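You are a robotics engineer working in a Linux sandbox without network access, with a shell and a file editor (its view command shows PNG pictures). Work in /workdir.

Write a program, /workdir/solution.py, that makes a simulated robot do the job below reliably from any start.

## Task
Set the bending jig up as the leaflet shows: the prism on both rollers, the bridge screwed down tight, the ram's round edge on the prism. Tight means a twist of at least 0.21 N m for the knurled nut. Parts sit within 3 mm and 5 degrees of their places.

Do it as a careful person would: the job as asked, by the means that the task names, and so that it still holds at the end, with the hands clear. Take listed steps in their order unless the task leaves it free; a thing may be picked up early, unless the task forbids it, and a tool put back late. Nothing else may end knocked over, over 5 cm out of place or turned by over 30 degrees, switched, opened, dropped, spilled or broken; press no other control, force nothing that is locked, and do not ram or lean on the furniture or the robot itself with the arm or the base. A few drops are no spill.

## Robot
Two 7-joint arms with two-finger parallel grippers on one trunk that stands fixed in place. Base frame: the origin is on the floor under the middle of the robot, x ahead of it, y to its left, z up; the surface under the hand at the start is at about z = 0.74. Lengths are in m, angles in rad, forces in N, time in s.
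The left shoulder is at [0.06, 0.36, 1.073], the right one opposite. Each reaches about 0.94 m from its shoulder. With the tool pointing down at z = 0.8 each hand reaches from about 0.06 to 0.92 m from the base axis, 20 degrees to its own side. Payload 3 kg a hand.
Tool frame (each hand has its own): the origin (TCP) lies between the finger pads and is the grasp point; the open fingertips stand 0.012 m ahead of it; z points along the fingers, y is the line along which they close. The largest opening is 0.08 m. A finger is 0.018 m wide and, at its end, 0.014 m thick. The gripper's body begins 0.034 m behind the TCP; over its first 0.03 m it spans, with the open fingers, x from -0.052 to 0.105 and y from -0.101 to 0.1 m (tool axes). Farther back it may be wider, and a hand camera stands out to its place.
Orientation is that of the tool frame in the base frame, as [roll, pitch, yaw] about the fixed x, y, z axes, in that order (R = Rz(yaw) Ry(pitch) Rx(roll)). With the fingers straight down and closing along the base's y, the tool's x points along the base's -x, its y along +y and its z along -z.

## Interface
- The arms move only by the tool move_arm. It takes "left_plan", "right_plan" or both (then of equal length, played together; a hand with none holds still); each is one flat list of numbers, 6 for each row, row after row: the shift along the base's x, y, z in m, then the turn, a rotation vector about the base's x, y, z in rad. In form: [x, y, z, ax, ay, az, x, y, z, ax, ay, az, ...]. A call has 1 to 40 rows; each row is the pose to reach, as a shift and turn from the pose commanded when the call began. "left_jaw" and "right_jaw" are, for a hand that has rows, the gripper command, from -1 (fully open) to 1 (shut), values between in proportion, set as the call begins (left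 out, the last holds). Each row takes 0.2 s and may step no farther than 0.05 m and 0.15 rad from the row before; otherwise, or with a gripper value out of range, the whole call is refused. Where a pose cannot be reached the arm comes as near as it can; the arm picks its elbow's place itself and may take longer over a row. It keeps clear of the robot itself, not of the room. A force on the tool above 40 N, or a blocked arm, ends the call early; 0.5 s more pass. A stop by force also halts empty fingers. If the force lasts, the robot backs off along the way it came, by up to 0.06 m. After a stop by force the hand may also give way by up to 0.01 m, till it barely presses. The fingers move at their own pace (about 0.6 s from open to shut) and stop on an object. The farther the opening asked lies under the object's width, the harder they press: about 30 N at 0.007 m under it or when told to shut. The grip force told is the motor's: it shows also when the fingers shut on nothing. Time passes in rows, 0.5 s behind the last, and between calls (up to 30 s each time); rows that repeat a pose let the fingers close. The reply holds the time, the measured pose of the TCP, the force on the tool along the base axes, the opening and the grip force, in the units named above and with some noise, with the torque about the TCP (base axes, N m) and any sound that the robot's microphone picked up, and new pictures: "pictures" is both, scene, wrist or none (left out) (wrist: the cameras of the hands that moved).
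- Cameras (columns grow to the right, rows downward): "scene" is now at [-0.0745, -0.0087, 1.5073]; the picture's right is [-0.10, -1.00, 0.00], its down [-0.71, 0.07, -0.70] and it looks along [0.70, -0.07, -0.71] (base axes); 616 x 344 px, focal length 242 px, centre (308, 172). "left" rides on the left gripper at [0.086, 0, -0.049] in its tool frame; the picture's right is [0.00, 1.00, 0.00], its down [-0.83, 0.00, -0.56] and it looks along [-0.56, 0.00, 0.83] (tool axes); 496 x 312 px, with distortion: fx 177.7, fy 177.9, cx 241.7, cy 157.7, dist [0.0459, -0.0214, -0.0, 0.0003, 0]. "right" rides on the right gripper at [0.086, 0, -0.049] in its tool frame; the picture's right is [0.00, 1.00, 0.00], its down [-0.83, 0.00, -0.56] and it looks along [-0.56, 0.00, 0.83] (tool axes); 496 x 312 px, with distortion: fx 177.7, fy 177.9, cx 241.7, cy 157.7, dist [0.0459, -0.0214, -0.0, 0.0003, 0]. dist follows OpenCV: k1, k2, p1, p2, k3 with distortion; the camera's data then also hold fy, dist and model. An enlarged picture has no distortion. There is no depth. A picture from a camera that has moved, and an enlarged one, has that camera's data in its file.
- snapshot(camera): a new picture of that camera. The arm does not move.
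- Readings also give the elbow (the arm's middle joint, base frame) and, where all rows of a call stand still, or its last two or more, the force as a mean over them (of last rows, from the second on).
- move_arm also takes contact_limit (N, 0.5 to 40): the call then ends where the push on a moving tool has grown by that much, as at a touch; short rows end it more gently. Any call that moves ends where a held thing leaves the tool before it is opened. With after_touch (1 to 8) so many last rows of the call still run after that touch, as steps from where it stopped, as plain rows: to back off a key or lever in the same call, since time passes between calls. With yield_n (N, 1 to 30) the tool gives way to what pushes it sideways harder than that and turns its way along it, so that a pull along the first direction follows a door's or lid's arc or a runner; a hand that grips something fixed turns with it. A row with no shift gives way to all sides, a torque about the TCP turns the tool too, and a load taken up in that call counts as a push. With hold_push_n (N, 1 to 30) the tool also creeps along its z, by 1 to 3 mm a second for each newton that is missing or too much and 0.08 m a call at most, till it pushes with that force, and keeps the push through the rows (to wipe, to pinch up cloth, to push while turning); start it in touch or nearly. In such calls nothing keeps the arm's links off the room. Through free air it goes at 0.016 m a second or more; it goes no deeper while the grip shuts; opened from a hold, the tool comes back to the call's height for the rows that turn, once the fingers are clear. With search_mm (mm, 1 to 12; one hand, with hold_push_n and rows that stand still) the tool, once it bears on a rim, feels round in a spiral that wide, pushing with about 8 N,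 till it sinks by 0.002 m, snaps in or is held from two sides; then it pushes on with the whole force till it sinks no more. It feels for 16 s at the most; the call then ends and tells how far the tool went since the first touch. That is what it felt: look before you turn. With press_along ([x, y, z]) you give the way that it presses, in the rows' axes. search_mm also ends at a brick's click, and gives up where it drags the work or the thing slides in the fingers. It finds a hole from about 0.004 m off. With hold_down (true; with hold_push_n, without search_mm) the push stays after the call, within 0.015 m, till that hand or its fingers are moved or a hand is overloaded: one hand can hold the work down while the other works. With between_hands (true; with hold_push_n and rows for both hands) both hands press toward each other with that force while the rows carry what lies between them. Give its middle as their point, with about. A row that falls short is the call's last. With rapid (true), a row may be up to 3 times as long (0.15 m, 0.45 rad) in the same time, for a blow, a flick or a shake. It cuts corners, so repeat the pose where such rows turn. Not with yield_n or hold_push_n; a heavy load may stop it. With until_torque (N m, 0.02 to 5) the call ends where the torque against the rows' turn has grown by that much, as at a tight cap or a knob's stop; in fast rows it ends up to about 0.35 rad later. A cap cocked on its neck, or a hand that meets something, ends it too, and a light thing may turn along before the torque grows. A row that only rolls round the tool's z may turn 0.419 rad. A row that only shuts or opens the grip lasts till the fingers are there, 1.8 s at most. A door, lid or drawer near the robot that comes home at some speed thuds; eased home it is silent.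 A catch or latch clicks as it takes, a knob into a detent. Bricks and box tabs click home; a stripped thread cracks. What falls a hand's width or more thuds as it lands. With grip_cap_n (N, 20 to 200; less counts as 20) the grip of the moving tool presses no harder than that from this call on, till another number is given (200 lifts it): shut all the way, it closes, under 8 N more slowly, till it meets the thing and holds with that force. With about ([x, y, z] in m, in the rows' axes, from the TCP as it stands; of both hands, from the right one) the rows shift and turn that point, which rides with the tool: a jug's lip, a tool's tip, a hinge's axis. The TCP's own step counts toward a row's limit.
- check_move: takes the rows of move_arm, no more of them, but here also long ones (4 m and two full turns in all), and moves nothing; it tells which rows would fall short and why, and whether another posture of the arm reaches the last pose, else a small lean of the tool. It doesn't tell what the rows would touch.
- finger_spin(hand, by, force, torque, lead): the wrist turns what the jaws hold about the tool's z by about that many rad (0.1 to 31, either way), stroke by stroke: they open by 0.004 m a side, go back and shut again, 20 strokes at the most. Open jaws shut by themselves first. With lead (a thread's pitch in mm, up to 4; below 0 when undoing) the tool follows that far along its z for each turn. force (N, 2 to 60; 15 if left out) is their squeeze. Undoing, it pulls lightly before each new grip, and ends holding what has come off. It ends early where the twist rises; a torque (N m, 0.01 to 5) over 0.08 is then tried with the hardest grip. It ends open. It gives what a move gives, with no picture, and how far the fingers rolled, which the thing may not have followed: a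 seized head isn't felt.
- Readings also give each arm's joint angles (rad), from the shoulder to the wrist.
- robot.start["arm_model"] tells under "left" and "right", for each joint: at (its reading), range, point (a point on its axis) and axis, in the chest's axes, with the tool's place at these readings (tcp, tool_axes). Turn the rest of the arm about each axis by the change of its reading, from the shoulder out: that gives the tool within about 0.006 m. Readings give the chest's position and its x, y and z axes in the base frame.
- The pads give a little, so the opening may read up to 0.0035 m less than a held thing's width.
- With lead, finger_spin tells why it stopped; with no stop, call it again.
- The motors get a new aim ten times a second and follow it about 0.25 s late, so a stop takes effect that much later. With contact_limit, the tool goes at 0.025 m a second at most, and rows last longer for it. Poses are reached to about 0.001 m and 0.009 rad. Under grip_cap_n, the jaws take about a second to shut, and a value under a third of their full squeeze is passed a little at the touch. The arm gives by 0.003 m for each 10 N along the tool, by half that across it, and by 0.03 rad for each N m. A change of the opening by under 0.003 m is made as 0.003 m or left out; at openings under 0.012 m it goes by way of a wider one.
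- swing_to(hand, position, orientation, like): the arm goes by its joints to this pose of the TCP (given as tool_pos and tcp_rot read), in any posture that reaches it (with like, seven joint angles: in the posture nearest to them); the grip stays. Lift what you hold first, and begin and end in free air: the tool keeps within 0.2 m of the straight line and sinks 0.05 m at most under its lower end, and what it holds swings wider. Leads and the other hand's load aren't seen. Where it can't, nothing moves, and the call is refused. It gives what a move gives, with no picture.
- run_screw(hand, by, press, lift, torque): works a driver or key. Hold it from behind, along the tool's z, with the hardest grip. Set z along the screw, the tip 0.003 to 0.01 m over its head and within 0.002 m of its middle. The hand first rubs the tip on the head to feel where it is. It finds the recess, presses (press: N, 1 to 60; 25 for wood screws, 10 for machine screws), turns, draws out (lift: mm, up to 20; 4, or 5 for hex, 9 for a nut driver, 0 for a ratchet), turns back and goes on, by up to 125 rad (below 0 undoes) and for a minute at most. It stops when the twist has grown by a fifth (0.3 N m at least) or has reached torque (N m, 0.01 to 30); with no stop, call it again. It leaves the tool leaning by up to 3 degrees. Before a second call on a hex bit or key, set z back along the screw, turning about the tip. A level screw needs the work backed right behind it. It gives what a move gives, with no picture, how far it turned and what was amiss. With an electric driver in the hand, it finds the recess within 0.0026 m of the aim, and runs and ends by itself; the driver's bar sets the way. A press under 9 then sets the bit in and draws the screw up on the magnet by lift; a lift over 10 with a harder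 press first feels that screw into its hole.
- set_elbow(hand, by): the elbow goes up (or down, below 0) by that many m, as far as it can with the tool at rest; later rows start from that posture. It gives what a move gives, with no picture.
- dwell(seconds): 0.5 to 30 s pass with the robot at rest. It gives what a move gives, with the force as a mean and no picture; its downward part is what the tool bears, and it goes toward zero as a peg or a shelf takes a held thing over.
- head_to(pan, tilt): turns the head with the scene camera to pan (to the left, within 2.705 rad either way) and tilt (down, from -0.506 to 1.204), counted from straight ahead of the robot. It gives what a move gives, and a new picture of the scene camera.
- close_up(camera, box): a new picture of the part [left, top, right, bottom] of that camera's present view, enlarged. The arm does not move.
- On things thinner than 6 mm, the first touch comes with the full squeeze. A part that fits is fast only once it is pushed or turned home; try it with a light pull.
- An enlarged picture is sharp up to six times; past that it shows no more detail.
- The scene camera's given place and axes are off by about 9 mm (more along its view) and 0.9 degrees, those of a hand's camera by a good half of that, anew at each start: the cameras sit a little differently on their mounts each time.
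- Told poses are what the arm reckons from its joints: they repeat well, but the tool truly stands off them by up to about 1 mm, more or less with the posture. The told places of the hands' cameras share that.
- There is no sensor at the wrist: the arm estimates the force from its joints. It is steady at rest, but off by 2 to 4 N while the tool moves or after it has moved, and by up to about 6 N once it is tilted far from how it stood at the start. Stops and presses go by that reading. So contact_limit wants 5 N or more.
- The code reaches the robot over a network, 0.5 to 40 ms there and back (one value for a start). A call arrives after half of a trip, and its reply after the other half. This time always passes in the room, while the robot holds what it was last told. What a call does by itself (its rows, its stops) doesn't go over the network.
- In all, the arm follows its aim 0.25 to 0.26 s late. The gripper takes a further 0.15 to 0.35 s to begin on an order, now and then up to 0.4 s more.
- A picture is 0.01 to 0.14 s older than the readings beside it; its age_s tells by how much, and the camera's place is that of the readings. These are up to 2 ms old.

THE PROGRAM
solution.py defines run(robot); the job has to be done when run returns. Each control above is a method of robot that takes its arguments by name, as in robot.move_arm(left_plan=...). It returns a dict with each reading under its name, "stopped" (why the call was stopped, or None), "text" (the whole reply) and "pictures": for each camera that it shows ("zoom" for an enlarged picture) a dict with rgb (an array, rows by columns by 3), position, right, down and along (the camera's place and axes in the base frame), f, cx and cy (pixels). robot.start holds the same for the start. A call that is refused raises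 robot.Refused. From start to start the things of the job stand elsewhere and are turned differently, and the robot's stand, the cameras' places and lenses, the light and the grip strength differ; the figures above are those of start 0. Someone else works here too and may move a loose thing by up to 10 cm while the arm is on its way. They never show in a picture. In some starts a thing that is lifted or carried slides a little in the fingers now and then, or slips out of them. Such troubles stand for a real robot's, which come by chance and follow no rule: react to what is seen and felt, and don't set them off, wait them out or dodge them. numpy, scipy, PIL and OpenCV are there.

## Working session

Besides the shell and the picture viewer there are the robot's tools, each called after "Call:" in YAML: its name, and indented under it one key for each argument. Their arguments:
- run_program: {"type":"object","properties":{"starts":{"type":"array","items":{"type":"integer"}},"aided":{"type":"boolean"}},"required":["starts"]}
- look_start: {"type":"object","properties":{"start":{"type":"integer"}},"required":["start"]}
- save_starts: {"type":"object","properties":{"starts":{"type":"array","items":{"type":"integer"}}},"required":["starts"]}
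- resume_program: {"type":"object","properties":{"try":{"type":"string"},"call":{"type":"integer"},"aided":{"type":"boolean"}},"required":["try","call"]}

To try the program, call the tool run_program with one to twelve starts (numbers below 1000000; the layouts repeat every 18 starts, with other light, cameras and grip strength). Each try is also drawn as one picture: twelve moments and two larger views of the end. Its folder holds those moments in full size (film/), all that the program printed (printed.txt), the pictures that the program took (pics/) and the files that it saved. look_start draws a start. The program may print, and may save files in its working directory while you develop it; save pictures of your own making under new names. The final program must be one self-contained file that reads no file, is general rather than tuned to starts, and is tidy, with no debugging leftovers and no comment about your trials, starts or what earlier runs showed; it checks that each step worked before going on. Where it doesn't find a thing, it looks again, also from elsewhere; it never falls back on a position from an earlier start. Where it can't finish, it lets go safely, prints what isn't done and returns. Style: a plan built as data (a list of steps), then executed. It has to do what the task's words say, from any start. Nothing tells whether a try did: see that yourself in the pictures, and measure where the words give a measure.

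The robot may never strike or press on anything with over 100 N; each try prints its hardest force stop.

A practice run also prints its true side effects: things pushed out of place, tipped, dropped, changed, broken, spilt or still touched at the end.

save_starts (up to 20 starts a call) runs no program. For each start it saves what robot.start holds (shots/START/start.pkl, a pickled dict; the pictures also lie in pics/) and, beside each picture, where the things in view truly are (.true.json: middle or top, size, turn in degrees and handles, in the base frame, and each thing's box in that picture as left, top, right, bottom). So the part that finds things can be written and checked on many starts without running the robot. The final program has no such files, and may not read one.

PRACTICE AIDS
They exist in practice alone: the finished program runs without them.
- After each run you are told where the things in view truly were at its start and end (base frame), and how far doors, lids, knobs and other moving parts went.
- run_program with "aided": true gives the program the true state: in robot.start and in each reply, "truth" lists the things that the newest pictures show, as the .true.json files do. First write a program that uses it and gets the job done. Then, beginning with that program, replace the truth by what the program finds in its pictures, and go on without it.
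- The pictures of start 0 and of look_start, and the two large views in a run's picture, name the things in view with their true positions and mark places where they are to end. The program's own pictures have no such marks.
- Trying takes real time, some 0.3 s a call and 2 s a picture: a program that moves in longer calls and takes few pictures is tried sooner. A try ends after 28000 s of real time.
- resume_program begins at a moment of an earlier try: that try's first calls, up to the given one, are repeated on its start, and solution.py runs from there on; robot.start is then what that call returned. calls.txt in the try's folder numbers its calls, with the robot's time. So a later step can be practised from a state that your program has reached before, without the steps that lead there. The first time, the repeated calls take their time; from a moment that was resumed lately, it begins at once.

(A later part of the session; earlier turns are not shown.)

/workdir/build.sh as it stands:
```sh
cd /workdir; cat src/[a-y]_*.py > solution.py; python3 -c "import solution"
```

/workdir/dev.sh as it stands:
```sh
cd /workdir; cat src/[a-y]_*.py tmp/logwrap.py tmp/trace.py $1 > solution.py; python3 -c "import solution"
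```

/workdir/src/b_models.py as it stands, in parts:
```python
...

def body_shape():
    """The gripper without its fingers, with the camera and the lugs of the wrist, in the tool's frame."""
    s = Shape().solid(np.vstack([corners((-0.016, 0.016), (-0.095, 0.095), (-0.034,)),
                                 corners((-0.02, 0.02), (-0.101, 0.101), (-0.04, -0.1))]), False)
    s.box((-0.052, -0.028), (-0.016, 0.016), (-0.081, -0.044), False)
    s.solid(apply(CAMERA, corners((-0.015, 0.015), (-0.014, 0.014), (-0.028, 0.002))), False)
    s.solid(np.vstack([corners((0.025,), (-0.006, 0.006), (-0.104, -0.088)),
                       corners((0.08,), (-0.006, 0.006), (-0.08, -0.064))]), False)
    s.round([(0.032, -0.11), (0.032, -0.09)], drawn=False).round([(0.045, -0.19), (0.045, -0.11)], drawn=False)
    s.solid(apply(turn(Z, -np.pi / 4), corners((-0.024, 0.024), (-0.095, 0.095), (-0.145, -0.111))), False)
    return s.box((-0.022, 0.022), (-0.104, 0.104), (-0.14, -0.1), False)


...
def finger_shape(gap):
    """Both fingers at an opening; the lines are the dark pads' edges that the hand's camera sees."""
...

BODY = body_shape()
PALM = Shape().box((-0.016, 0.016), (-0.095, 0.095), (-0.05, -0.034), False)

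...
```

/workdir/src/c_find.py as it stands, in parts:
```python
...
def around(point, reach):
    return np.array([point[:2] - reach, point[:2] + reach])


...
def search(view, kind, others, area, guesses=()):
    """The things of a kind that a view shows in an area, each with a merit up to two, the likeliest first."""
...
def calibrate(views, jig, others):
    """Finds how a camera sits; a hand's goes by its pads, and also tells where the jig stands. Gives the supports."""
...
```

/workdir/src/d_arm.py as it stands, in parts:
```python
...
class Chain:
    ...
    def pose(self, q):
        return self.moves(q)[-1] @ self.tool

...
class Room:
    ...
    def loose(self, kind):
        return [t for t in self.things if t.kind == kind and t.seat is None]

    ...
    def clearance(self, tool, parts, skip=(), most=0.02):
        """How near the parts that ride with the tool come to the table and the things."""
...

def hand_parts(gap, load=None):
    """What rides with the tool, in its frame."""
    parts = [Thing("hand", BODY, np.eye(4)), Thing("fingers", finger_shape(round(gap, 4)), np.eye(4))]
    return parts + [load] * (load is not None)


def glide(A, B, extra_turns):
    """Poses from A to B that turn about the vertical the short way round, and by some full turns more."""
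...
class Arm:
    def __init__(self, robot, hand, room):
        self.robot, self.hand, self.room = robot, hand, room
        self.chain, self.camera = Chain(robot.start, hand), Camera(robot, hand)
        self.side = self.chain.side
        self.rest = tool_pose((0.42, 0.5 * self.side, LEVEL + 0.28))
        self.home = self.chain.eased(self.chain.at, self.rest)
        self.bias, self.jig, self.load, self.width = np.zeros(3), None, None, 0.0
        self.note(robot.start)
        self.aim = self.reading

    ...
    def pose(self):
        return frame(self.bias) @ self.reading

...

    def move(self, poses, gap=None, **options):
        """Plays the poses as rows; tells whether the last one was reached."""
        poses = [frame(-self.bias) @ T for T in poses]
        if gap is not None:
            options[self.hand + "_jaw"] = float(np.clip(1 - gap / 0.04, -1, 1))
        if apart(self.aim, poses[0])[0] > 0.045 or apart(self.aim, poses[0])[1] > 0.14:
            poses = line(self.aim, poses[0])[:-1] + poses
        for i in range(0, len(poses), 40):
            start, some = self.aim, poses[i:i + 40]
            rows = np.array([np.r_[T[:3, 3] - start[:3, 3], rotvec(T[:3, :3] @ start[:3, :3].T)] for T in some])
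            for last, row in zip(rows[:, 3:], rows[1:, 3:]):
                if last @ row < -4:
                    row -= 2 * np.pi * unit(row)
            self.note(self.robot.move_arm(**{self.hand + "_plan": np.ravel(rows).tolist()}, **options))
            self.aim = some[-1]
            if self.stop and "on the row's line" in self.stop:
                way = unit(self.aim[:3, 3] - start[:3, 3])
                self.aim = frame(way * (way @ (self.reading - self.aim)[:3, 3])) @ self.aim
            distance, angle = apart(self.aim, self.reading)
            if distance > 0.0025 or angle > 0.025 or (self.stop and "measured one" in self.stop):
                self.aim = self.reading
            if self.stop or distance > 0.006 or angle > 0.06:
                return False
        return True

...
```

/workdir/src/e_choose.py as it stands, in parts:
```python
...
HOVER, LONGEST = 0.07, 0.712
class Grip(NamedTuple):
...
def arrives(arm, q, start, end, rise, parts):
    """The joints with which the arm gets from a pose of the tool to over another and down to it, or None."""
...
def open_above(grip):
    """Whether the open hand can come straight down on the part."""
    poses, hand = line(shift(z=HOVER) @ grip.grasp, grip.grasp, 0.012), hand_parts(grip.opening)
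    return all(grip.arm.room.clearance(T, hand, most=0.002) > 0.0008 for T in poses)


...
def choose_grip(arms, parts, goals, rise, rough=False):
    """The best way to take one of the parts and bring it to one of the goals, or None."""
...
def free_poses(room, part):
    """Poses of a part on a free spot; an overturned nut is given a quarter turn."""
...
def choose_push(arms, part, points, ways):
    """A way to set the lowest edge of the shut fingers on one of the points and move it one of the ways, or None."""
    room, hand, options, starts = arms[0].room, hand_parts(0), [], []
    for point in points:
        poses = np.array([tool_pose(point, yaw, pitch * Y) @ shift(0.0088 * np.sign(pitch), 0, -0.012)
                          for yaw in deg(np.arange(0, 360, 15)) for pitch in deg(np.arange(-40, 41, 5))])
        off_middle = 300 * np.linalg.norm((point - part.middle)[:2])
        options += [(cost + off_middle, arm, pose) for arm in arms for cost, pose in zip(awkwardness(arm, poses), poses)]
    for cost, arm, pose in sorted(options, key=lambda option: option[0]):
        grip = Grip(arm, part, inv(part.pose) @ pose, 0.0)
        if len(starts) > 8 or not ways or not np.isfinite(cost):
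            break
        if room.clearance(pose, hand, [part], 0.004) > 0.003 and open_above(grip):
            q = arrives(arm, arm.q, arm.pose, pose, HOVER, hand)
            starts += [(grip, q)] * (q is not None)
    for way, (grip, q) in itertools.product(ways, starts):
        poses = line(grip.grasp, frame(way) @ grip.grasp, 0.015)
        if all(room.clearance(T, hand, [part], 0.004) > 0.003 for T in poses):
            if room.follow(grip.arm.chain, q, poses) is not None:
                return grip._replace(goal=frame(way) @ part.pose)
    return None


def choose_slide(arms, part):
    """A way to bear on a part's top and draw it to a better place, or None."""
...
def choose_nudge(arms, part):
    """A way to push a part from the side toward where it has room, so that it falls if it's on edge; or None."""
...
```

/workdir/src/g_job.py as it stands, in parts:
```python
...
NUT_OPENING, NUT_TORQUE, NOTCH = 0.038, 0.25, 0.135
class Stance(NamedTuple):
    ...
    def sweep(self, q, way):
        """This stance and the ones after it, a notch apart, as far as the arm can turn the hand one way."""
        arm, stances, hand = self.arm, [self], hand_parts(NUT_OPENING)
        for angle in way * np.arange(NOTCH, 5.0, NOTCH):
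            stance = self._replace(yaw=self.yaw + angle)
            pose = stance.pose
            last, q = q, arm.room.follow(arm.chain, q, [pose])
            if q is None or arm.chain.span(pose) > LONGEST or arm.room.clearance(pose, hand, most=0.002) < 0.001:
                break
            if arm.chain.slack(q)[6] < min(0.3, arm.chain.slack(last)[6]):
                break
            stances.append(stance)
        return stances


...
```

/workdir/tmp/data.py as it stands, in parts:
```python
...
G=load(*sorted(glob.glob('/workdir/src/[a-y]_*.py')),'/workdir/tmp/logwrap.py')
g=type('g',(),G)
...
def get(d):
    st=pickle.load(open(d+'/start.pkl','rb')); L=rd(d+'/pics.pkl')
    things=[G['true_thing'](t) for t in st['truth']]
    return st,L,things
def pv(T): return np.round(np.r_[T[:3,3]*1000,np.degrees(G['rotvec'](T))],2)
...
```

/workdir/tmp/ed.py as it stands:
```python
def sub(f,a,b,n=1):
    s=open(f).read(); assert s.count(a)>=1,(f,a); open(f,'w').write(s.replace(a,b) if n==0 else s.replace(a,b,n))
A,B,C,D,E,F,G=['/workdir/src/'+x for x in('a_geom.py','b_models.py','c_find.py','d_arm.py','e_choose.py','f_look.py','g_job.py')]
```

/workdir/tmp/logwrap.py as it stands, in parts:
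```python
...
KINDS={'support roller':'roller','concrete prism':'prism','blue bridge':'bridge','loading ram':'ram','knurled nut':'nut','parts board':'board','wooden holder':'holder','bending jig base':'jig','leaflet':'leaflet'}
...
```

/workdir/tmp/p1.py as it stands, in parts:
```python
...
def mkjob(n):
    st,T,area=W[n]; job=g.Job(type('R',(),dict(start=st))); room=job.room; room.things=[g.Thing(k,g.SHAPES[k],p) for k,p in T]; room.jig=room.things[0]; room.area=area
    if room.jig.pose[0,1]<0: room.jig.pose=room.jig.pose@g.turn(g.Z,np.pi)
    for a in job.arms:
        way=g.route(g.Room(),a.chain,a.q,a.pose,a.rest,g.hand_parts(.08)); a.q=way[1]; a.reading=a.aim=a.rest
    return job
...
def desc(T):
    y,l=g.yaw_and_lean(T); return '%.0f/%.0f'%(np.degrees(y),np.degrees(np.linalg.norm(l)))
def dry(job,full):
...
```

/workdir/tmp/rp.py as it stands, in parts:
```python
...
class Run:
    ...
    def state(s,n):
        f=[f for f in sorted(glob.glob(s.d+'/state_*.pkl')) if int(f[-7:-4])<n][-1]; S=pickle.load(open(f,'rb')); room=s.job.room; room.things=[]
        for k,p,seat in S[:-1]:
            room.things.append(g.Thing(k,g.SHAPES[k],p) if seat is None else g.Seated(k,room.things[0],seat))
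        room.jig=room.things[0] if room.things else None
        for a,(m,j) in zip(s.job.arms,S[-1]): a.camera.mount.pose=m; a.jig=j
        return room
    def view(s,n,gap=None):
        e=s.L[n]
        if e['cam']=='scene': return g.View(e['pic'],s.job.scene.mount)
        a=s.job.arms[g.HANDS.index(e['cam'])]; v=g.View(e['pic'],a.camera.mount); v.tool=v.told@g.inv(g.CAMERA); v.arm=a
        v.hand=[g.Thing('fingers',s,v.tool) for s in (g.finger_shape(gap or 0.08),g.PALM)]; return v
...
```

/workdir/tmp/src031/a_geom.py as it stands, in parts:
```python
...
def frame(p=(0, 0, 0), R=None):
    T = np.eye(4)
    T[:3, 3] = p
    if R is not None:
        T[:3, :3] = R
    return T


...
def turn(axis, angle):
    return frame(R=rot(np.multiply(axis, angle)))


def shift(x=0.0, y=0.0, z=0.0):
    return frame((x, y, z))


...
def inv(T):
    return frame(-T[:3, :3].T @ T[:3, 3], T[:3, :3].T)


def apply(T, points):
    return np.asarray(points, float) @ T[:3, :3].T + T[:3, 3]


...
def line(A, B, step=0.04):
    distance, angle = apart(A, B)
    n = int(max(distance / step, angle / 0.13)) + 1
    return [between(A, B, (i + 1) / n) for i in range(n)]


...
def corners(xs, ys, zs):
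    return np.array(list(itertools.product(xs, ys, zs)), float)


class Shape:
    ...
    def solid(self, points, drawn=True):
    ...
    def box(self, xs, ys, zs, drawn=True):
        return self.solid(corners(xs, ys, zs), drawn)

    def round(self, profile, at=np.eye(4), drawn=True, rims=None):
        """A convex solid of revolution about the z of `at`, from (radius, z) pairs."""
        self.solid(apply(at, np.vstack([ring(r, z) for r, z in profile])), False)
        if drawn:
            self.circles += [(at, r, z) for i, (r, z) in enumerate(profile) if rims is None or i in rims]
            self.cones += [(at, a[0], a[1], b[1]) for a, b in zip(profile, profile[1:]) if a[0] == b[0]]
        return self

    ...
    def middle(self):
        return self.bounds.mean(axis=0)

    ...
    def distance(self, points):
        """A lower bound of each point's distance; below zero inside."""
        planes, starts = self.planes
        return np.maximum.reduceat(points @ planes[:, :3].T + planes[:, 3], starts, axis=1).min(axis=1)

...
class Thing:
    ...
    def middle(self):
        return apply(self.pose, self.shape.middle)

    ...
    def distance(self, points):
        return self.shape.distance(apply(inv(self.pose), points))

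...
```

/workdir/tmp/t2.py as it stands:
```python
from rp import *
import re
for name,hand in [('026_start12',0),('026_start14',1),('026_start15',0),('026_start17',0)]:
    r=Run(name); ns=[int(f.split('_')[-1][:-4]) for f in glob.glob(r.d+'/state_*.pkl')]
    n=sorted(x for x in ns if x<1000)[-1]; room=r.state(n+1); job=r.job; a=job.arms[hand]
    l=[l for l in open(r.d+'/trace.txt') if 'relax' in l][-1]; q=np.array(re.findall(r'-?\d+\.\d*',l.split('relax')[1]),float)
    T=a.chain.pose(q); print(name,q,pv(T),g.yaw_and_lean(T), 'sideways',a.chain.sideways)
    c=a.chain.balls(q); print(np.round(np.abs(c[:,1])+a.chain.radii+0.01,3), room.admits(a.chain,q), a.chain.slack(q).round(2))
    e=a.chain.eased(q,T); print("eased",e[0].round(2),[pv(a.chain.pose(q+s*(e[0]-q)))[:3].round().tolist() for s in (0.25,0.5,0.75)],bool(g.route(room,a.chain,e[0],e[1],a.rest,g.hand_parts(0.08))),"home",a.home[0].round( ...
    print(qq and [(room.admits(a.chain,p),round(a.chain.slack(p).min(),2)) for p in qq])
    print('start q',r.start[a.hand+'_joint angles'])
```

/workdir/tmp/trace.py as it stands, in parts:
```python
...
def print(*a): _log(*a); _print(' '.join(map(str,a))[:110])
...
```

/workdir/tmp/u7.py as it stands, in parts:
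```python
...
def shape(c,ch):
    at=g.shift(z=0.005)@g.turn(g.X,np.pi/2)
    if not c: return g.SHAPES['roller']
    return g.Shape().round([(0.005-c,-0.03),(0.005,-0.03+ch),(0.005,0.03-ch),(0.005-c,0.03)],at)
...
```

```bash
cd /workdir/tmp; cat > t8.py <<'E'
from p1 import *
import types
def body(which):
    s=G['body_shape'](); 
    n=G['Shape'](); n.solids=[s.solids[i] for i in range(6)]; n.tips=[s.tips[i] for i in range(6)]
    for a in which:
        n.solid(g.apply(g.turn(g.Z,np.radians(a)),g.corners((0,0.095),(-0.024,0.024),(-0.145,-0.111))),False)
    return n
for which in ([90,-90],[-90,-135],[90,45],[90,-90,-135]):
    G['BODY']=body(which); print(which,dry(mkjob(15),True)[:200])
job=mkjob(15)
for t in job.room.things: print(t.kind,pv(t.pose))
E
OMP_NUM_THREADS=1 python3 t8.py; grep -h "choose_\(grip\|push\)" ../runs/022_start33/trace.txt ../runs/02*_start15/trace.txt 2>/dev/null | head -12 | cut -c1-160
```

```text
[90, -90] STUCK nut [ 0.811 -0.046  0.747] | STUCK nut [ 0.811 -0.046  0.747] | :: | rol l 15/0>0/0 | rol l 15/0>0/0 | pri r 92/0>90/0 | bri l -74/0>0/0 | nut l -30/0>-30/0 | STUCK nut [ 0.811 -0.046  0.747] | 
[-90, -135] SLIDE nut r 15/10>15/10 [  49. -184.    0.] | :: | rol l 15/0>0/0 | rol l 15/0>0/0 | pri r 92/0>90/0 | bri l -74/0>0/0 | nut l -30/0>-30/0 | nut r 15/10>30/10 | ram r 166/0>-90/85
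[90, 45] STUCK nut [ 0.811 -0.046  0.747] | STUCK nut [ 0.811 -0.046  0.747] | :: | rol l 15/0>0/0 | rol l 15/0>0/0 | pri r 92/0>90/0 | bri l -74/0>0/0 | nut l -30/0>-30/0 | STUCK nut [ 0.811 -0.046  0.747] | 
[90, -90, -135] STUCK nut [ 0.811 -0.046  0.747] | STUCK nut [ 0.811 -0.046  0.747] | :: | rol l 15/0>0/0 | rol l 15/0>0/0 | pri r 92/0>90/0 | bri l -74/0>0/0 | nut l -30/0>-30/0 | STUCK nut [ 0.811 -0.046  0.747] | 
jig [708.09 -10.12 740.     0.     0.   -89.94]
leaflet [984.87  78.31 740.     0.     0.    84.58]
board [758.09 243.05 740.     0.     0.   -75.78]
holder [ 743.59 -299.88  740.      0.      0.     89.9 ]
prism [ 543.27 -241.66  740.      0.      0.     91.9 ]
bridge [572.68 -57.76 740.     0.     0.    16.46]
ram [ 705.05 -378.85  746.32   10.55   84.03  -11.62]
nut [507.  163.  739.5   0.    0.    0. ]
nut [811.  -46.  739.5   0.    0.    0. ]
roller [716.38 264.55 755.7    0.     0.   104.84]
roller [731.72 204.27 755.7    0.     0.   105.39]
  24   52 choose_grip left [719.9, 267.5, 769.2] yaw 13 lean 0 > [707.7, -59.6, 788.3] yaw 0 lean 0 op 30 {} 
  24   52 choose_grip left [731.0, 206.2, 769.2] yaw 14 lean 0 > [707.7, -59.6, 788.3] yaw 0 lean 0 op 30 {} 
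  24   52 choose_grip left [719.9, 267.5, 769.2] yaw 13 lean 0 > [707.7, 40.4, 788.3] yaw 0 lean 0 op 30 {} 
  24   52 choose_grip left [731.0, 206.2, 769.2] yaw 14 lean 0 > [707.7, 40.4, 788.3] yaw 0 lean 0 op 30 {} 
  24   52 choose_grip right [543.8, -272.5, 768.0] yaw 92 lean 0 > [707.7, -40.6, 812.5] yaw 90 lean 0 op 60 {} 
  24   52 choose_grip left [575.1, -68.5, 756.0] yaw -73 lean 0 > [719.7, -9.6, 860.3] yaw 0 lean 0 op 52 {} 
  24   52 choose_grip left [505.9, 164.1, 755.0] yaw -30 lean 0 > [755.7, -9.6, 885.5] yaw -30 lean 0 op 48 {} 
  24   52 choose_grip NONE 
  30   85 choose_grip left [505.9, 164.1, 755.0] yaw -30 lean 0 > [755.7, -9.6, 885.5] yaw -30 lean 0 op 48 {} 
  30   85 choose_grip NONE 
  30   85 choose_grip right [809.3, -45.8, 758.9] yaw 133 lean 8 > [419.1, -39.1, 758.9] yaw 45 lean 8 op 48 {'rough': True} 
  45  129 choose_grip left [505.9, 164.1, 755.0] yaw -30 lean 0 > [755.7, -9.6, 885.5] yaw -30 lean 0 op 48 {} 
```

```bash
cd /workdir/tmp; cat > t8.py <<'E'
from p1 import *
def body(which,old=False):
    s=G['body_shape'](); k=[0,1,2,3,4,5]+[7]*old
    n=G['Shape'](); n.solids=[s.solids[i] for i in k]; n.tips=[s.tips[i] for i in k]
    for a in which:
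        n.solid(g.apply(g.turn(g.Z,np.radians(a)),g.corners((0,0.095),(-0.024,0.024),(-0.145,-0.111))),False)
    return n
for which,old in (([],1),([],0),([-90],0),([-90,-135],0),([90,45],0)):
    G['BODY']=body(which,old); job=mkjob(15); room=job.room; p=room.loose('nut')[1]
    c=g.choose_grip(job.arms,[p],g.free_poses(room,p),0.05,True); s=g.choose_slide(job.arms,p); n=g.choose_nudge(job.arms,p)
    print(which,old,*[x and '%s %s'%(x.arm.hand,desc(x.grasp)) for x in (c,s,n)])
E
OMP_NUM_THREADS=1 python3 t8.py; ls ../runs | grep "start\(15\|33\|51\|69\)$"; grep -h -A12 "rough" ../runs/022_start69/trace.txt | head -20 | cut -c1-200
```

```text
[] 1 None right 15/10 None
[] 0 None right 15/10 None
[-90] 0 None right 15/10 None
[-90, -135] 0 None right 15/10 None
[90, 45] 0 None None None
016_start33
019_start15
020_start15
022_start69
026_start15
  30   94 choose_grip right [808.6, -45.7, 759.2] yaw -15 lean 9 > [420.3, -41.4, 758.9] yaw 45 lean 9 op 48 rough 
  33  108  measure True [0.68] nut [810.3, -44.8, 747.5] yaw -0 tilt 0 err [-0.7, 1.2, 0.5] tilt 0 
  33  108 hover True (cpu 10)
  36  122  measure True [0.63, 0.58] nut [808.7, -44.7, 747.6] yaw 0 tilt 0 err [-2.3, 1.3, 0.6] tilt 0 
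  40  126  measure_load [0.99] [-2.1, -1.6, 22.3, -22.1, -171.8, -11.2] err [2.3, 0.1, -3.4] tilt 1 
  40  126 take True gap 27.0 
  40  126 set_down > 
  45  140 set_down done 
  45  140 choose_grip left [507.8, 163.0, 755.0] yaw -30 lean 0 > [755.1, -8.9, 885.5] yaw -30 lean 0 op 48  
  45  140 choose_grip right [420.0, -40.0, 755.0] yaw 45 lean 0 > [755.1, -8.9, 885.5] yaw 30 lean 0 op 48  
  45  140 choose_grip left [507.8, 163.0, 755.0] yaw -30 lean 0 > [659.1, -9.0, 885.5] yaw -30 lean 0 op 48  
  45  140 choose_grip right [420.0, -40.0, 755.0] yaw 45 lean 0 > [659.1, -9.0, 885.5] yaw 30 lean 0 op 48  
  45  140 choose_grip right [764.3, -395.4, 755.3] yaw 167 lean 1 > [707.1, -12.5, 889.1] yaw -90 lean 85 op 64  
```

```bash
cd /workdir/tmp; python3 - <<'E'
from ed import *
import re
sub(B,'''def body_shape():
    """The gripper without its fingers, with the camera and the lugs of the wrist, in the tool's frame."""''','''def body_shape(side):
    """The gripper without its fingers, with the camera and the wrist's plug and lug, in the tool's frame."""''')
sub(B,'''    s.solid(apply(turn(Z, -np.pi / 4), corners((-0.024, 0.024), (-0.095, 0.095), (-0.145, -0.111))), False)
    return s.box((-0.022, 0.022), (-0.104, 0.104), (-0.14, -0.1), False)
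''','''    for lug in (turn(Z, 0), turn(Z, -np.pi / 4)):
        s.solid(apply(lug, corners((-0.024, 0.024), (0, side * 0.097), (-0.145, -0.11))), False)
    return s.box((-0.015, 0.015), (0, -side * 0.104), (-0.128, -0.1), False)
''')
sub(B,'''BODY = body_shape()
''','')
sub(D,'''def hand_parts(gap, load=None):
    """What rides with the tool, in its frame."""
    parts = [Thing("hand", BODY, np.eye(4)), Thing("fingers", finger_shape(round(gap, 4)), np.eye(4))]
    return parts + [load] * (load is not None)


''','')
sub(D,'''    def move(self, poses''','''    def parts(self, gap, load=None):
        """What rides with the tool, in its frame."""
        return [self.body, Thing("fingers", finger_shape(round(gap, 4)), np.eye(4))] + [load] * (load is not None)

    def move(self, poses''')
sub(D,'''        self.side = self.chain.side
''','''        self.side = self.chain.side
        self.body = Thing("hand", body_shape(self.side), np.eye(4))
''')
sub(D,'hand_parts(','self.parts(',0)
sub(E,'line(shift(z=HOVER) @ grip.grasp, grip.grasp, 0.012), hand_parts(','line(shift(z=HOVER) @ grip.grasp, grip.grasp, 0.012), grip.arm.parts(')
sub(E,'''    room, hand, options, starts = arms[0].room, hand_parts(0), [], []
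''','''    room, options, starts = arms[0].room, [], []
''')
sub(E,'''        grip = Grip(arm, part, inv(part.pose) @ pose, 0.0)
''','''        grip, hand = Grip(arm, part, inv(part.pose) @ pose, 0.0), arm.parts(0)
''')
sub(E,'''        if all(room.clearance(T, hand, [part], 0.004) > 0.003 for T in poses):''','''        if all(room.clearance(T, grip.arm.parts(0), [part], 0.004) > 0.003 for T in poses):''')
sub(E,'hand_parts(','arm.parts(',0); sub(F,'hand_parts(','arm.parts(',0)
sub(G,'''        arm, stances, hand = self.arm, [self], hand_parts(NUT_OPENING)''','''        arm, stances, hand = self.arm, [self], self.arm.parts(NUT_OPENING)''')
sub(G,'hand_parts(','arm.parts(',0)
E
sed -i 's/g.hand_parts(/a.parts(/' p1.py t2.py; cat > t9.py <<'E'
from p1 import *
for n in map(int,sys.argv[2:]):
  rng=np.random.default_rng(n); res=[]
  for k in range(int(sys.argv[1])):
    job=mkjob(n); room=job.room
    for t in room.things:
        s=0.001 if t.kind=='jig' else 0.004 if t.kind=='leaflet' else 0.0018
        t.pose=g.shift(*rng.normal(0,s,2),g.LEVEL-t.bottom if t.bottom<0.742 else 0)@t.pose@(g.turn(g.Z,rng.normal(0,0.015)) if t.kind!='ram' else np.eye(4))
    o=dry(job,False); print(n,o[:150],flush=True)
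E
OMP_NUM_THREADS=1 python3 t9.py 10 15 > o0.txt & OMP_NUM_THREADS=1 python3 t9.py 3 4 5 12 13 > o1.txt; wait; cat o0.txt o1.txt
```

```text
Traceback (most recent call last):
  File "/workdir/tmp/t9.py", line 9, in <module>
    o=dry(job,False); print(n,o[:150],flush=True)
  File "/workdir/tmp/p1.py", line 20, in dry
    job.bring_out=bring_out; job.make_room(list(g.SEATS.values())); out.append('::')
                             ~~~~~~~~~~~~~^^^^^^^^^^^^^^^^^^^^^^^^
  File "/workdir/src/g_job.py", line 88, in make_room
    awkward = [part for part in room.loose(kind) if not self.grip_for([part], seat)]
                                                        ~~~~~~~~~~~~~^^^^^^^^^^^^^^
  File "/workdir/src/g_job.py", line 79, in grip_for
    return choose_grip(self.arms, parts, self.goals(kind, seat), HANDLING[kind].rise)
  File "/workdir/src/e_choose.py", line 125, in choose_grip
    if workable(grip, rise):
       ~~~~~~~~^^^^^^^^^^^^
  File "/workdir/src/e_choose.py", line 88, in workable
    arm, over, hand = grip.arm, shift(z=HOVER) @ grip.grasp, arm.parts(grip.opening)
                                                             ^^^
UnboundLocalError: cannot access local variable 'arm' where it is not associated with a value
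Traceback (most recent call last):
  File "/workdir/tmp/t9.py", line 9, in <module>
    o=dry(job,False); print(n,o[:150],flush=True)
  File "/workdir/tmp/p1.py", line 20, in dry
    job.bring_out=bring_out; job.make_room(list(g.SEATS.values())); out.append('::')
                             ~~~~~~~~~~~~~^^^^^^^^^^^^^^^^^^^^^^^^
  File "/workdir/src/g_job.py", line 88, in make_room
    awkward = [part for part in room.loose(kind) if not self.grip_for([part], seat)]
                                                        ~~~~~~~~~~~~~^^^^^^^^^^^^^^
  File "/workdir/src/g_job.py", line 79, in grip_for
    return choose_grip(self.arms, parts, self.goals(kind, seat), HANDLING[kind].rise)
  File "/workdir/src/e_choose.py", line 125, in choose_grip
    if workable(grip, rise):
       ~~~~~~~~^^^^^^^^^^^^
  File "/workdir/src/e_choose.py", line 88, in workable
    arm, over, hand = grip.arm, shift(z=HOVER) @ grip.grasp, arm.parts(grip.opening)
                                                             ^^^
UnboundLocalError: cannot access local variable 'arm' where it is not associated with a value
```

```bash
cd /workdir/tmp; python3 - <<'E'
from ed import *
sub(E,'''    arm, over, hand = grip.arm, shift(z=HOVER) @ grip.grasp, arm.parts(grip.opening)
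    q = arrives(arm, arm.q, arm.pose, grip.grasp, HOVER, hand) if''','''    arm, over = grip.arm, shift(z=HOVER) @ grip.grasp
    q = arrives(arm, arm.q, arm.pose, grip.grasp, HOVER, arm.parts(grip.opening)) if''')
E
OMP_NUM_THREADS=1 python3 t9.py 10 15 > o0.txt & OMP_NUM_THREADS=1 python3 t9.py 3 4 5 12 13 > o1.txt; wait; cat o0.txt o1.txt
```

```text
15 SLIDE nut r 0/10>0/10 [   0. -180.    0.] | ::
15 SLIDE nut r 0/10>0/10 [   0. -180.    0.] | ::
15 SLIDE nut r 15/10>15/10 [  49. -184.    0.] | ::
15 RELAY nut r 135/8>45/8 [-1. -1. 19.] | ::
15 RELAY nut r 134/8>45/8 [-1. -1. 19.] | ::
15 RELAY nut r 0/10>60/10 [-1.  0. 17.] | ::
15 RELAY nut r -0/10>45/10 [-1.  0. 17.] | ::
15 SLIDE nut r -0/10>-0/10 [   0. -180.    0.] | ::
15 RELAY nut r -1/10>45/10 [-1.  0. 17.] | ::
15 RELAY nut r -0/10>60/10 [-1.  0. 17.] | ::
4 RELAY ram l -75/15>-60/14 [-5. -0. 63.] | ::
4 ::
4 ::
5 SLIDE bridge r 15/20>15/20 [-23. -87.   0.] | RELAY bridge r 97/8>15/8 [-2.  0. 20.] | ::
5 SLIDE bridge r 15/20>15/20 [-26. -97.   0.] | RELAY bridge r 98/8>15/8 [-2.  0. 20.] | ::
5 SLIDE bridge r 15/20>15/20 [-45. -78.   0.] | ::
12 SLIDE ram r 30/35>30/35 [-113. -113.    0.] | ::
12 SLIDE ram r 30/35>30/35 [-113. -113.    0.] | ::
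12 SLIDE ram r 30/35>30/35 [-120. -120.    0.] | ::
13 SLIDE bridge r 15/0>15/0 [   0. -180.    0.] | ::
13 SLIDE bridge r 15/0>15/0 [   0. -180.    0.] | ::
13 SLIDE bridge r -0/0>-0/0 [   0. -180.    0.] | RELAY bridge r -71/30>15/30 [  0. -35.  19.] | ::
```

```bash
cd /workdir/tmp; cat > t10.py <<'E'
from rp import *
import time
# roller/prism/ram candidates in survey + hover pictures, against truth
def cands(name,ns,kinds=('roller',)):
    r=Run(name)
    for n in ns:
        e=r.L[n]; room=r.state(n+40 if n<24 else n); v=r.view(n,0.03 if e.get('tag')=='hover' else 0.08)
        if e['cam']=='scene':
            g.calibrate([v],room.jig,[]) if not r.job.scene.mount.pose[:3,3].any() else 0
        for kind in kinds:
            others=[t for t in room.things if t.kind!=kind or t.seat is not None]
            tr=[np.array(x['centre']) for x in (e.get('truth') or []) if g.KINDS.get(x['name'])==kind]
            f=g.search(v,kind,others,np.array([[0.35,-0.5],[1.0,0.5]]))
            print(name[-2:],n,e['cam'],e.get('tag'),kind,[(round(m,2),(t.middle*1000).round().astype(int).tolist(),int(1000*min([np.linalg.norm(t.middle-c) for c in tr]+[0.999]))) for m,t in f if m>0.8],flush=True)
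if __name__=='__main__':
  r=Run('026_start12'); cands('026_start12',[n for n in r.L if 126<n<150 and 'zoom' not in r.L[n]['pic']['file'] or n==127])
  r=Run('026_start14'); print([x for x in r.L[184]['truth'] if 'roller' in x['name']] if 184 in r.L else list(r.L)); cands('026_start14',[n for n in r.L if 183<n<212 and 'zoom' not in r.L[n]['pic']['file'] or n==184])
E
OMP_NUM_THREADS=1 python3 t10.py | cut -c1-260
```

```text
12 127 scene survey roller [(np.float64(1.43), [667, 133, 761], 4)]
12 132 scene survey roller [(np.float64(1.02), [666, 133, 761], 4)]
12 134 left survey roller []
12 136 left survey roller [(np.float64(1.47), [663, 130, 761], 2)]
12 138 left survey roller [(np.float64(1.53), [663, 131, 761], 2)]
12 140 left survey roller [(np.float64(1.29), [664, 135, 761], 5)]
12 142 left survey roller [(np.float64(1.08), [669, 134, 761], 7)]
12 145 right survey roller [(np.float64(1.1), [663, 137, 761], 7), (np.float64(0.95), [681, 166, 745], 43)]
12 149 left hover roller [(np.float64(1.5), [662, 132, 761], 2)]
[{'name': 'support roller', 'centre': [0.716, 0.134, 0.763], 'size': [0.01, 0.01, 0.06], 'yaw': 85.0, 'tilt': 90, 'foot_top_z': [0.756, 0.77]}, {'name': 'support roller', 'centre': [0.708, -0.01, 0.78], 'size': [0.01, 0.01, 0.06], 'yaw': -90.0, 'tilt': 90, 'fo
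14 184 scene survey roller [(np.float64(1.01), [720, 135, 761], 5)]
14 188 scene survey roller []
14 190 left survey roller []
14 192 left survey roller [(np.float64(1.31), [718, 134, 761], 2)]
14 194 left survey roller [(np.float64(1.36), [718, 134, 761], 2)]
14 196 left survey roller [(np.float64(0.87), [718, 136, 761], 3)]
14 198 left survey roller []
14 203 right survey roller [(np.float64(1.14), [818, -242, 745], 259)]
14 206 right survey roller []
14 208 right survey roller []
14 210 right survey roller [(np.float64(0.94), [720, 138, 761], 5)]
```

```bash
cd /workdir/tmp; cat > t11.py <<'E'
from rp import *
for d in sorted(glob.glob('/workdir/runs/02[26]_start*'))[int(sys.argv[1])::2]:
    r=Run(d.split('/')[-1]); room=r.state(31); tr=r.start['truth']
    ns=[n for n,e in r.L.items() if n<24 and e['cam']=='scene' and e['tag']=='survey']
    hs=[n for n,e in r.L.items() if n<24 and e['cam']!='scene']
    v=r.view([n for n in ns if n>8][0]); g.calibrate([v],room.jig,[]); out=[]
    for w in [v]+[r.view(n) for n in hs[:6:2]]:
      for kind in ('roller','ram','prism'):
        others=[t for t in room.things if t.kind!=kind]
        for m,t in g.search(w,kind,others,g.around(room.jig.place,0.14)):
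            if m>0.85 and room.jig.distance(t.middle[None])[0]<0.02: out.append((kind,'scene' if w is v else 'hand',round(float(m),2),(g.apply(g.inv(room.jig.pose),t.middle)*1000).round().astype(int).tolist()))
    print(d[-11:],out,flush=True)
E
OMP_NUM_THREADS=1 python3 t11.py 0 > o0.txt & OMP_NUM_THREADS=1 python3 t11.py 1 > o1.txt; wait; cat o0.txt o1.txt | cut -c1-250
```

```text
022_start41 []
022_start48 []
022_start50 []
022_start55 []
022_start61 []
022_start64 []
026_start12 []
026_start14 []
026_start16 []
026_start18 []
026_start20 []
026_start22 []
022_start42 []
/022_start5 []Traceback (most recent call last):
  File "/workdir/tmp/t11.py", line 6, in <module>
    v=r.view([n for n in ns if n>8][0]); g.calibrate([v],room.jig,[]); out=[]
                                         ~~~~~~~~~~~^^^^^^^^^^^^^^^^^
  File "/workdir/src/c_find.py", line 184, in calibrate
    for _, seen in search(view, "jig", others, around(jig.place, 0.17))[:1]:
                                                      ^^^^^^^^^
AttributeError: 'NoneType' object has no attribute 'place'
```

```bash
cd /workdir; sh build.sh; grep -c . solution.py; grep -n "truth\|pickle\|open(" solution.py
```

```text
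1668
```

Call:
run_program:
  starts: [105,112,121,130]

```text
start 105: the program ran to its end; ended at 962 s after 473 calls; force stops 0; side effects: none; picture: runs/033_start105/film.png
truly, at the start (base frame, m): support roller middle [0.717, 0.264, 0.761], turned -76.0 degrees; support roller middle [0.732, 0.205, 0.761], turned -76.0 degrees; concrete prism middle [0.543, -0.241, 0.76], turned -88.0 degrees; blue bridge middle [0.572, -0.057, 0.749], turned 17.0 degrees; loading ram middle [0.744, -0.391, 0.75], turned -13.0 degrees; knurled nut middle [0.811, -0.046, 0.747], turned 163.0 degrees; knurled nut middle [0.507, 0.163, 0.747], turned 148.0 degrees; wooden holder middle [0.743, -0.3, 0.754], turned -90.0 degrees; parts board middle [0.759, 0.243, 0.75], turned -76.0 degrees; bending jig base middle [0.708, -0.01, 0.81], turned -90.0 degrees
truly, at the end (base frame, m): support roller middle [0.707, -0.06, 0.78], turned -90.0 degrees; support roller middle [0.708, 0.039, 0.78], turned -90.0 degrees; concrete prism middle [0.707, -0.01, 0.805], turned -90.0 degrees; blue bridge middle [0.708, -0.01, 0.854], turned 90.0 degrees; loading ram middle [0.708, -0.01, 0.863], turned 90.0 degrees; knurled nut middle [0.755, -0.01, 0.87], turned -179.0 degrees; knurled nut middle [0.659, -0.01, 0.87], turned 119.0 degrees
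lay the left roller in its saddle: the roller didn't come up (stopped in row 8 (left hand): the held thing left the tool; the commanded pose is now the measured one)
stand the ram on the prism: the ram didn't come up (stopped in row 7 (right hand): the held thing left the tool; the commanded pose is now the measured one)
stand the ram on the prism: the right arm stopped on its way (stopped in row 23 (right hand): the held thing left the tool; the commanded pose is now the measured one)
stand the ram on the prism: the right arm stopped on its way (stopped in row 13 (right hand): the held thing left the tool; the commanded pose is now the measured one)
The jig is set up.

start 112: the program ran to its end; ended at 765 s after 396 calls; force stops 0; side effects: none; picture: runs/033_start112/film.png
truly, at the start (base frame, m): support roller middle [0.532, 0.209, 0.761], turned -113.0 degrees; support roller middle [0.508, 0.152, 0.761], turned -113.0 degrees; concrete prism middle [0.475, -0.028, 0.76], turned -47.0 degrees; blue bridge middle [0.595, -0.322, 0.749], turned -158.0 degrees; loading ram middle [0.793, -0.027, 0.75], turned 101.0 degrees; knurled nut middle [0.712, 0.206, 0.747], turned -151.0 degrees; knurled nut middle [0.772, 0.101, 0.747], turned -149.0 degrees; parts board middle [0.552, 0.167, 0.75], turned -113.0 degrees; bending jig base middle [0.658, -0.06, 0.81], turned -90.0 degrees; wooden holder middle [0.693, -0.35, 0.754], turned -90.0 degrees
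truly, at the end (base frame, m): support roller middle [0.658, -0.11, 0.78], turned -90.0 degrees; support roller middle [0.658, -0.01, 0.78], turned -90.0 degrees; concrete prism middle [0.658, -0.06, 0.805], turned -90.0 degrees; blue bridge middle [0.658, -0.06, 0.854], turned -90.0 degrees; loading ram middle [0.658, -0.06, 0.863], turned 90.0 degrees; knurled nut middle [0.706, -0.06, 0.87], turned 168.0 degrees; knurled nut middle [0.61, -0.06, 0.87], turned 166.0 degrees; wooden holder middle [0.693, -0.35, 0.754], turned -90.0 degrees
The jig is set up.

start 121: the program ran to its end; ended at 648 s after 380 calls; force stops 0; side effects: none; picture: runs/033_start121/film.png
truly, at the start (base frame, m): support roller middle [0.639, 0.202, 0.761], turned -111.0 degrees; support roller middle [0.618, 0.144, 0.761], turned -111.0 degrees; concrete prism middle [0.418, -0.047, 0.76], turned 154.0 degrees; blue bridge middle [0.737, -0.137, 0.749], turned -160.0 degrees; loading ram middle [0.453, -0.319, 0.75], turned -176.0 degrees; knurled nut middle [0.521, 0.054, 0.747], turned 125.0 degrees; knurled nut middle [0.688, 0.019, 0.747], turned -96.0 degrees; wooden holder middle [0.643, -0.4, 0.754], turned -90.0 degrees; parts board middle [0.661, 0.161, 0.75], turned -111.0 degrees; bending jig base middle [0.608, -0.11, 0.81], turned -90.0 degrees; leaflet middle [0.899, -0.098, 0.873], turned -89.0 degrees
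truly, at the end (base frame, m): support roller middle [0.608, -0.16, 0.78], turned -90.0 degrees; support roller middle [0.608, -0.06, 0.78], turned -90.0 degrees; concrete prism middle [0.608, -0.11, 0.805], turned -90.0 degrees; blue bridge middle [0.608, -0.11, 0.854], turned -90.0 degrees; loading ram middle [0.608, -0.111, 0.863], turned -90.0 degrees; knurled nut middle [0.56, -0.11, 0.87], turned 80.0 degrees; knurled nut middle [0.656, -0.11, 0.87], turned -107.0 degrees; wooden holder middle [0.643, -0.4, 0.754], turned -90.0 degrees
The jig is set up.

start 130: the program ran to its end; ended at 654 s after 393 calls; force stops 0; side effects: none; picture: runs/033_start130/film.png
truly, at the start (base frame, m): support roller middle [0.532, 0.209, 0.761], turned -113.0 degrees; support roller middle [0.508, 0.152, 0.761], turned -113.0 degrees; concrete prism middle [0.475, -0.028, 0.76], turned -47.0 degrees; blue bridge middle [0.595, -0.322, 0.749], turned -158.0 degrees; loading ram middle [0.793, -0.027, 0.75], turned 101.0 degrees; knurled nut middle [0.712, 0.206, 0.747], turned -151.0 degrees; knurled nut middle [0.772, 0.101, 0.747], turned -149.0 degrees; wooden holder middle [0.693, -0.35, 0.754], turned -90.0 degrees; bending jig base middle [0.658, -0.06, 0.81], turned -90.0 degrees; parts board middle [0.552, 0.167, 0.75], turned -113.0 degrees; leaflet middle [0.961, -0.087, 0.873], turned -89.0 degrees
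truly, at the end (base frame, m): support roller middle [0.658, -0.11, 0.78], turned -90.0 degrees; support roller middle [0.658, -0.011, 0.78], turned -90.0 degrees; concrete prism middle [0.658, -0.059, 0.805], turned -90.0 degrees; blue bridge middle [0.658, -0.06, 0.854], turned -90.0 degrees; loading ram middle [0.658, -0.059, 0.863], turned 90.0 degrees; knurled nut middle [0.706, -0.06, 0.87], turned 166.0 degrees; knurled nut middle [0.61, -0.06, 0.87], turned 166.0 degrees; wooden holder middle [0.693, -0.35, 0.754], turned -90.0 degrees
The jig is set up.
```

```bash
cd /workdir; cp solution.py tmp/solution_033.py; mkdir -p tmp/src033; cp src/* tmp/src033/; python3 -c "
import cv2; im=cv2.imread('runs/033_start105/film.png'); print(im.shape); h=im.shape[0]; cv2.imwrite('tmp/m.png',im[int(h*0.6):])"
```

```text
(1000, 1280, 3)
```

View /workdir/tmp/m.png

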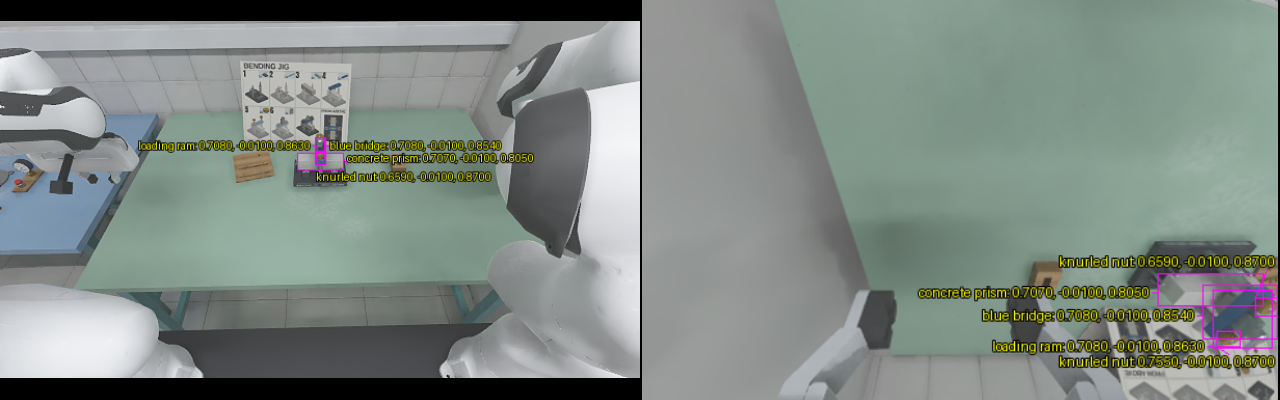

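```bash
cd /workdir; sh dev.sh
```

```text
(no output)
```

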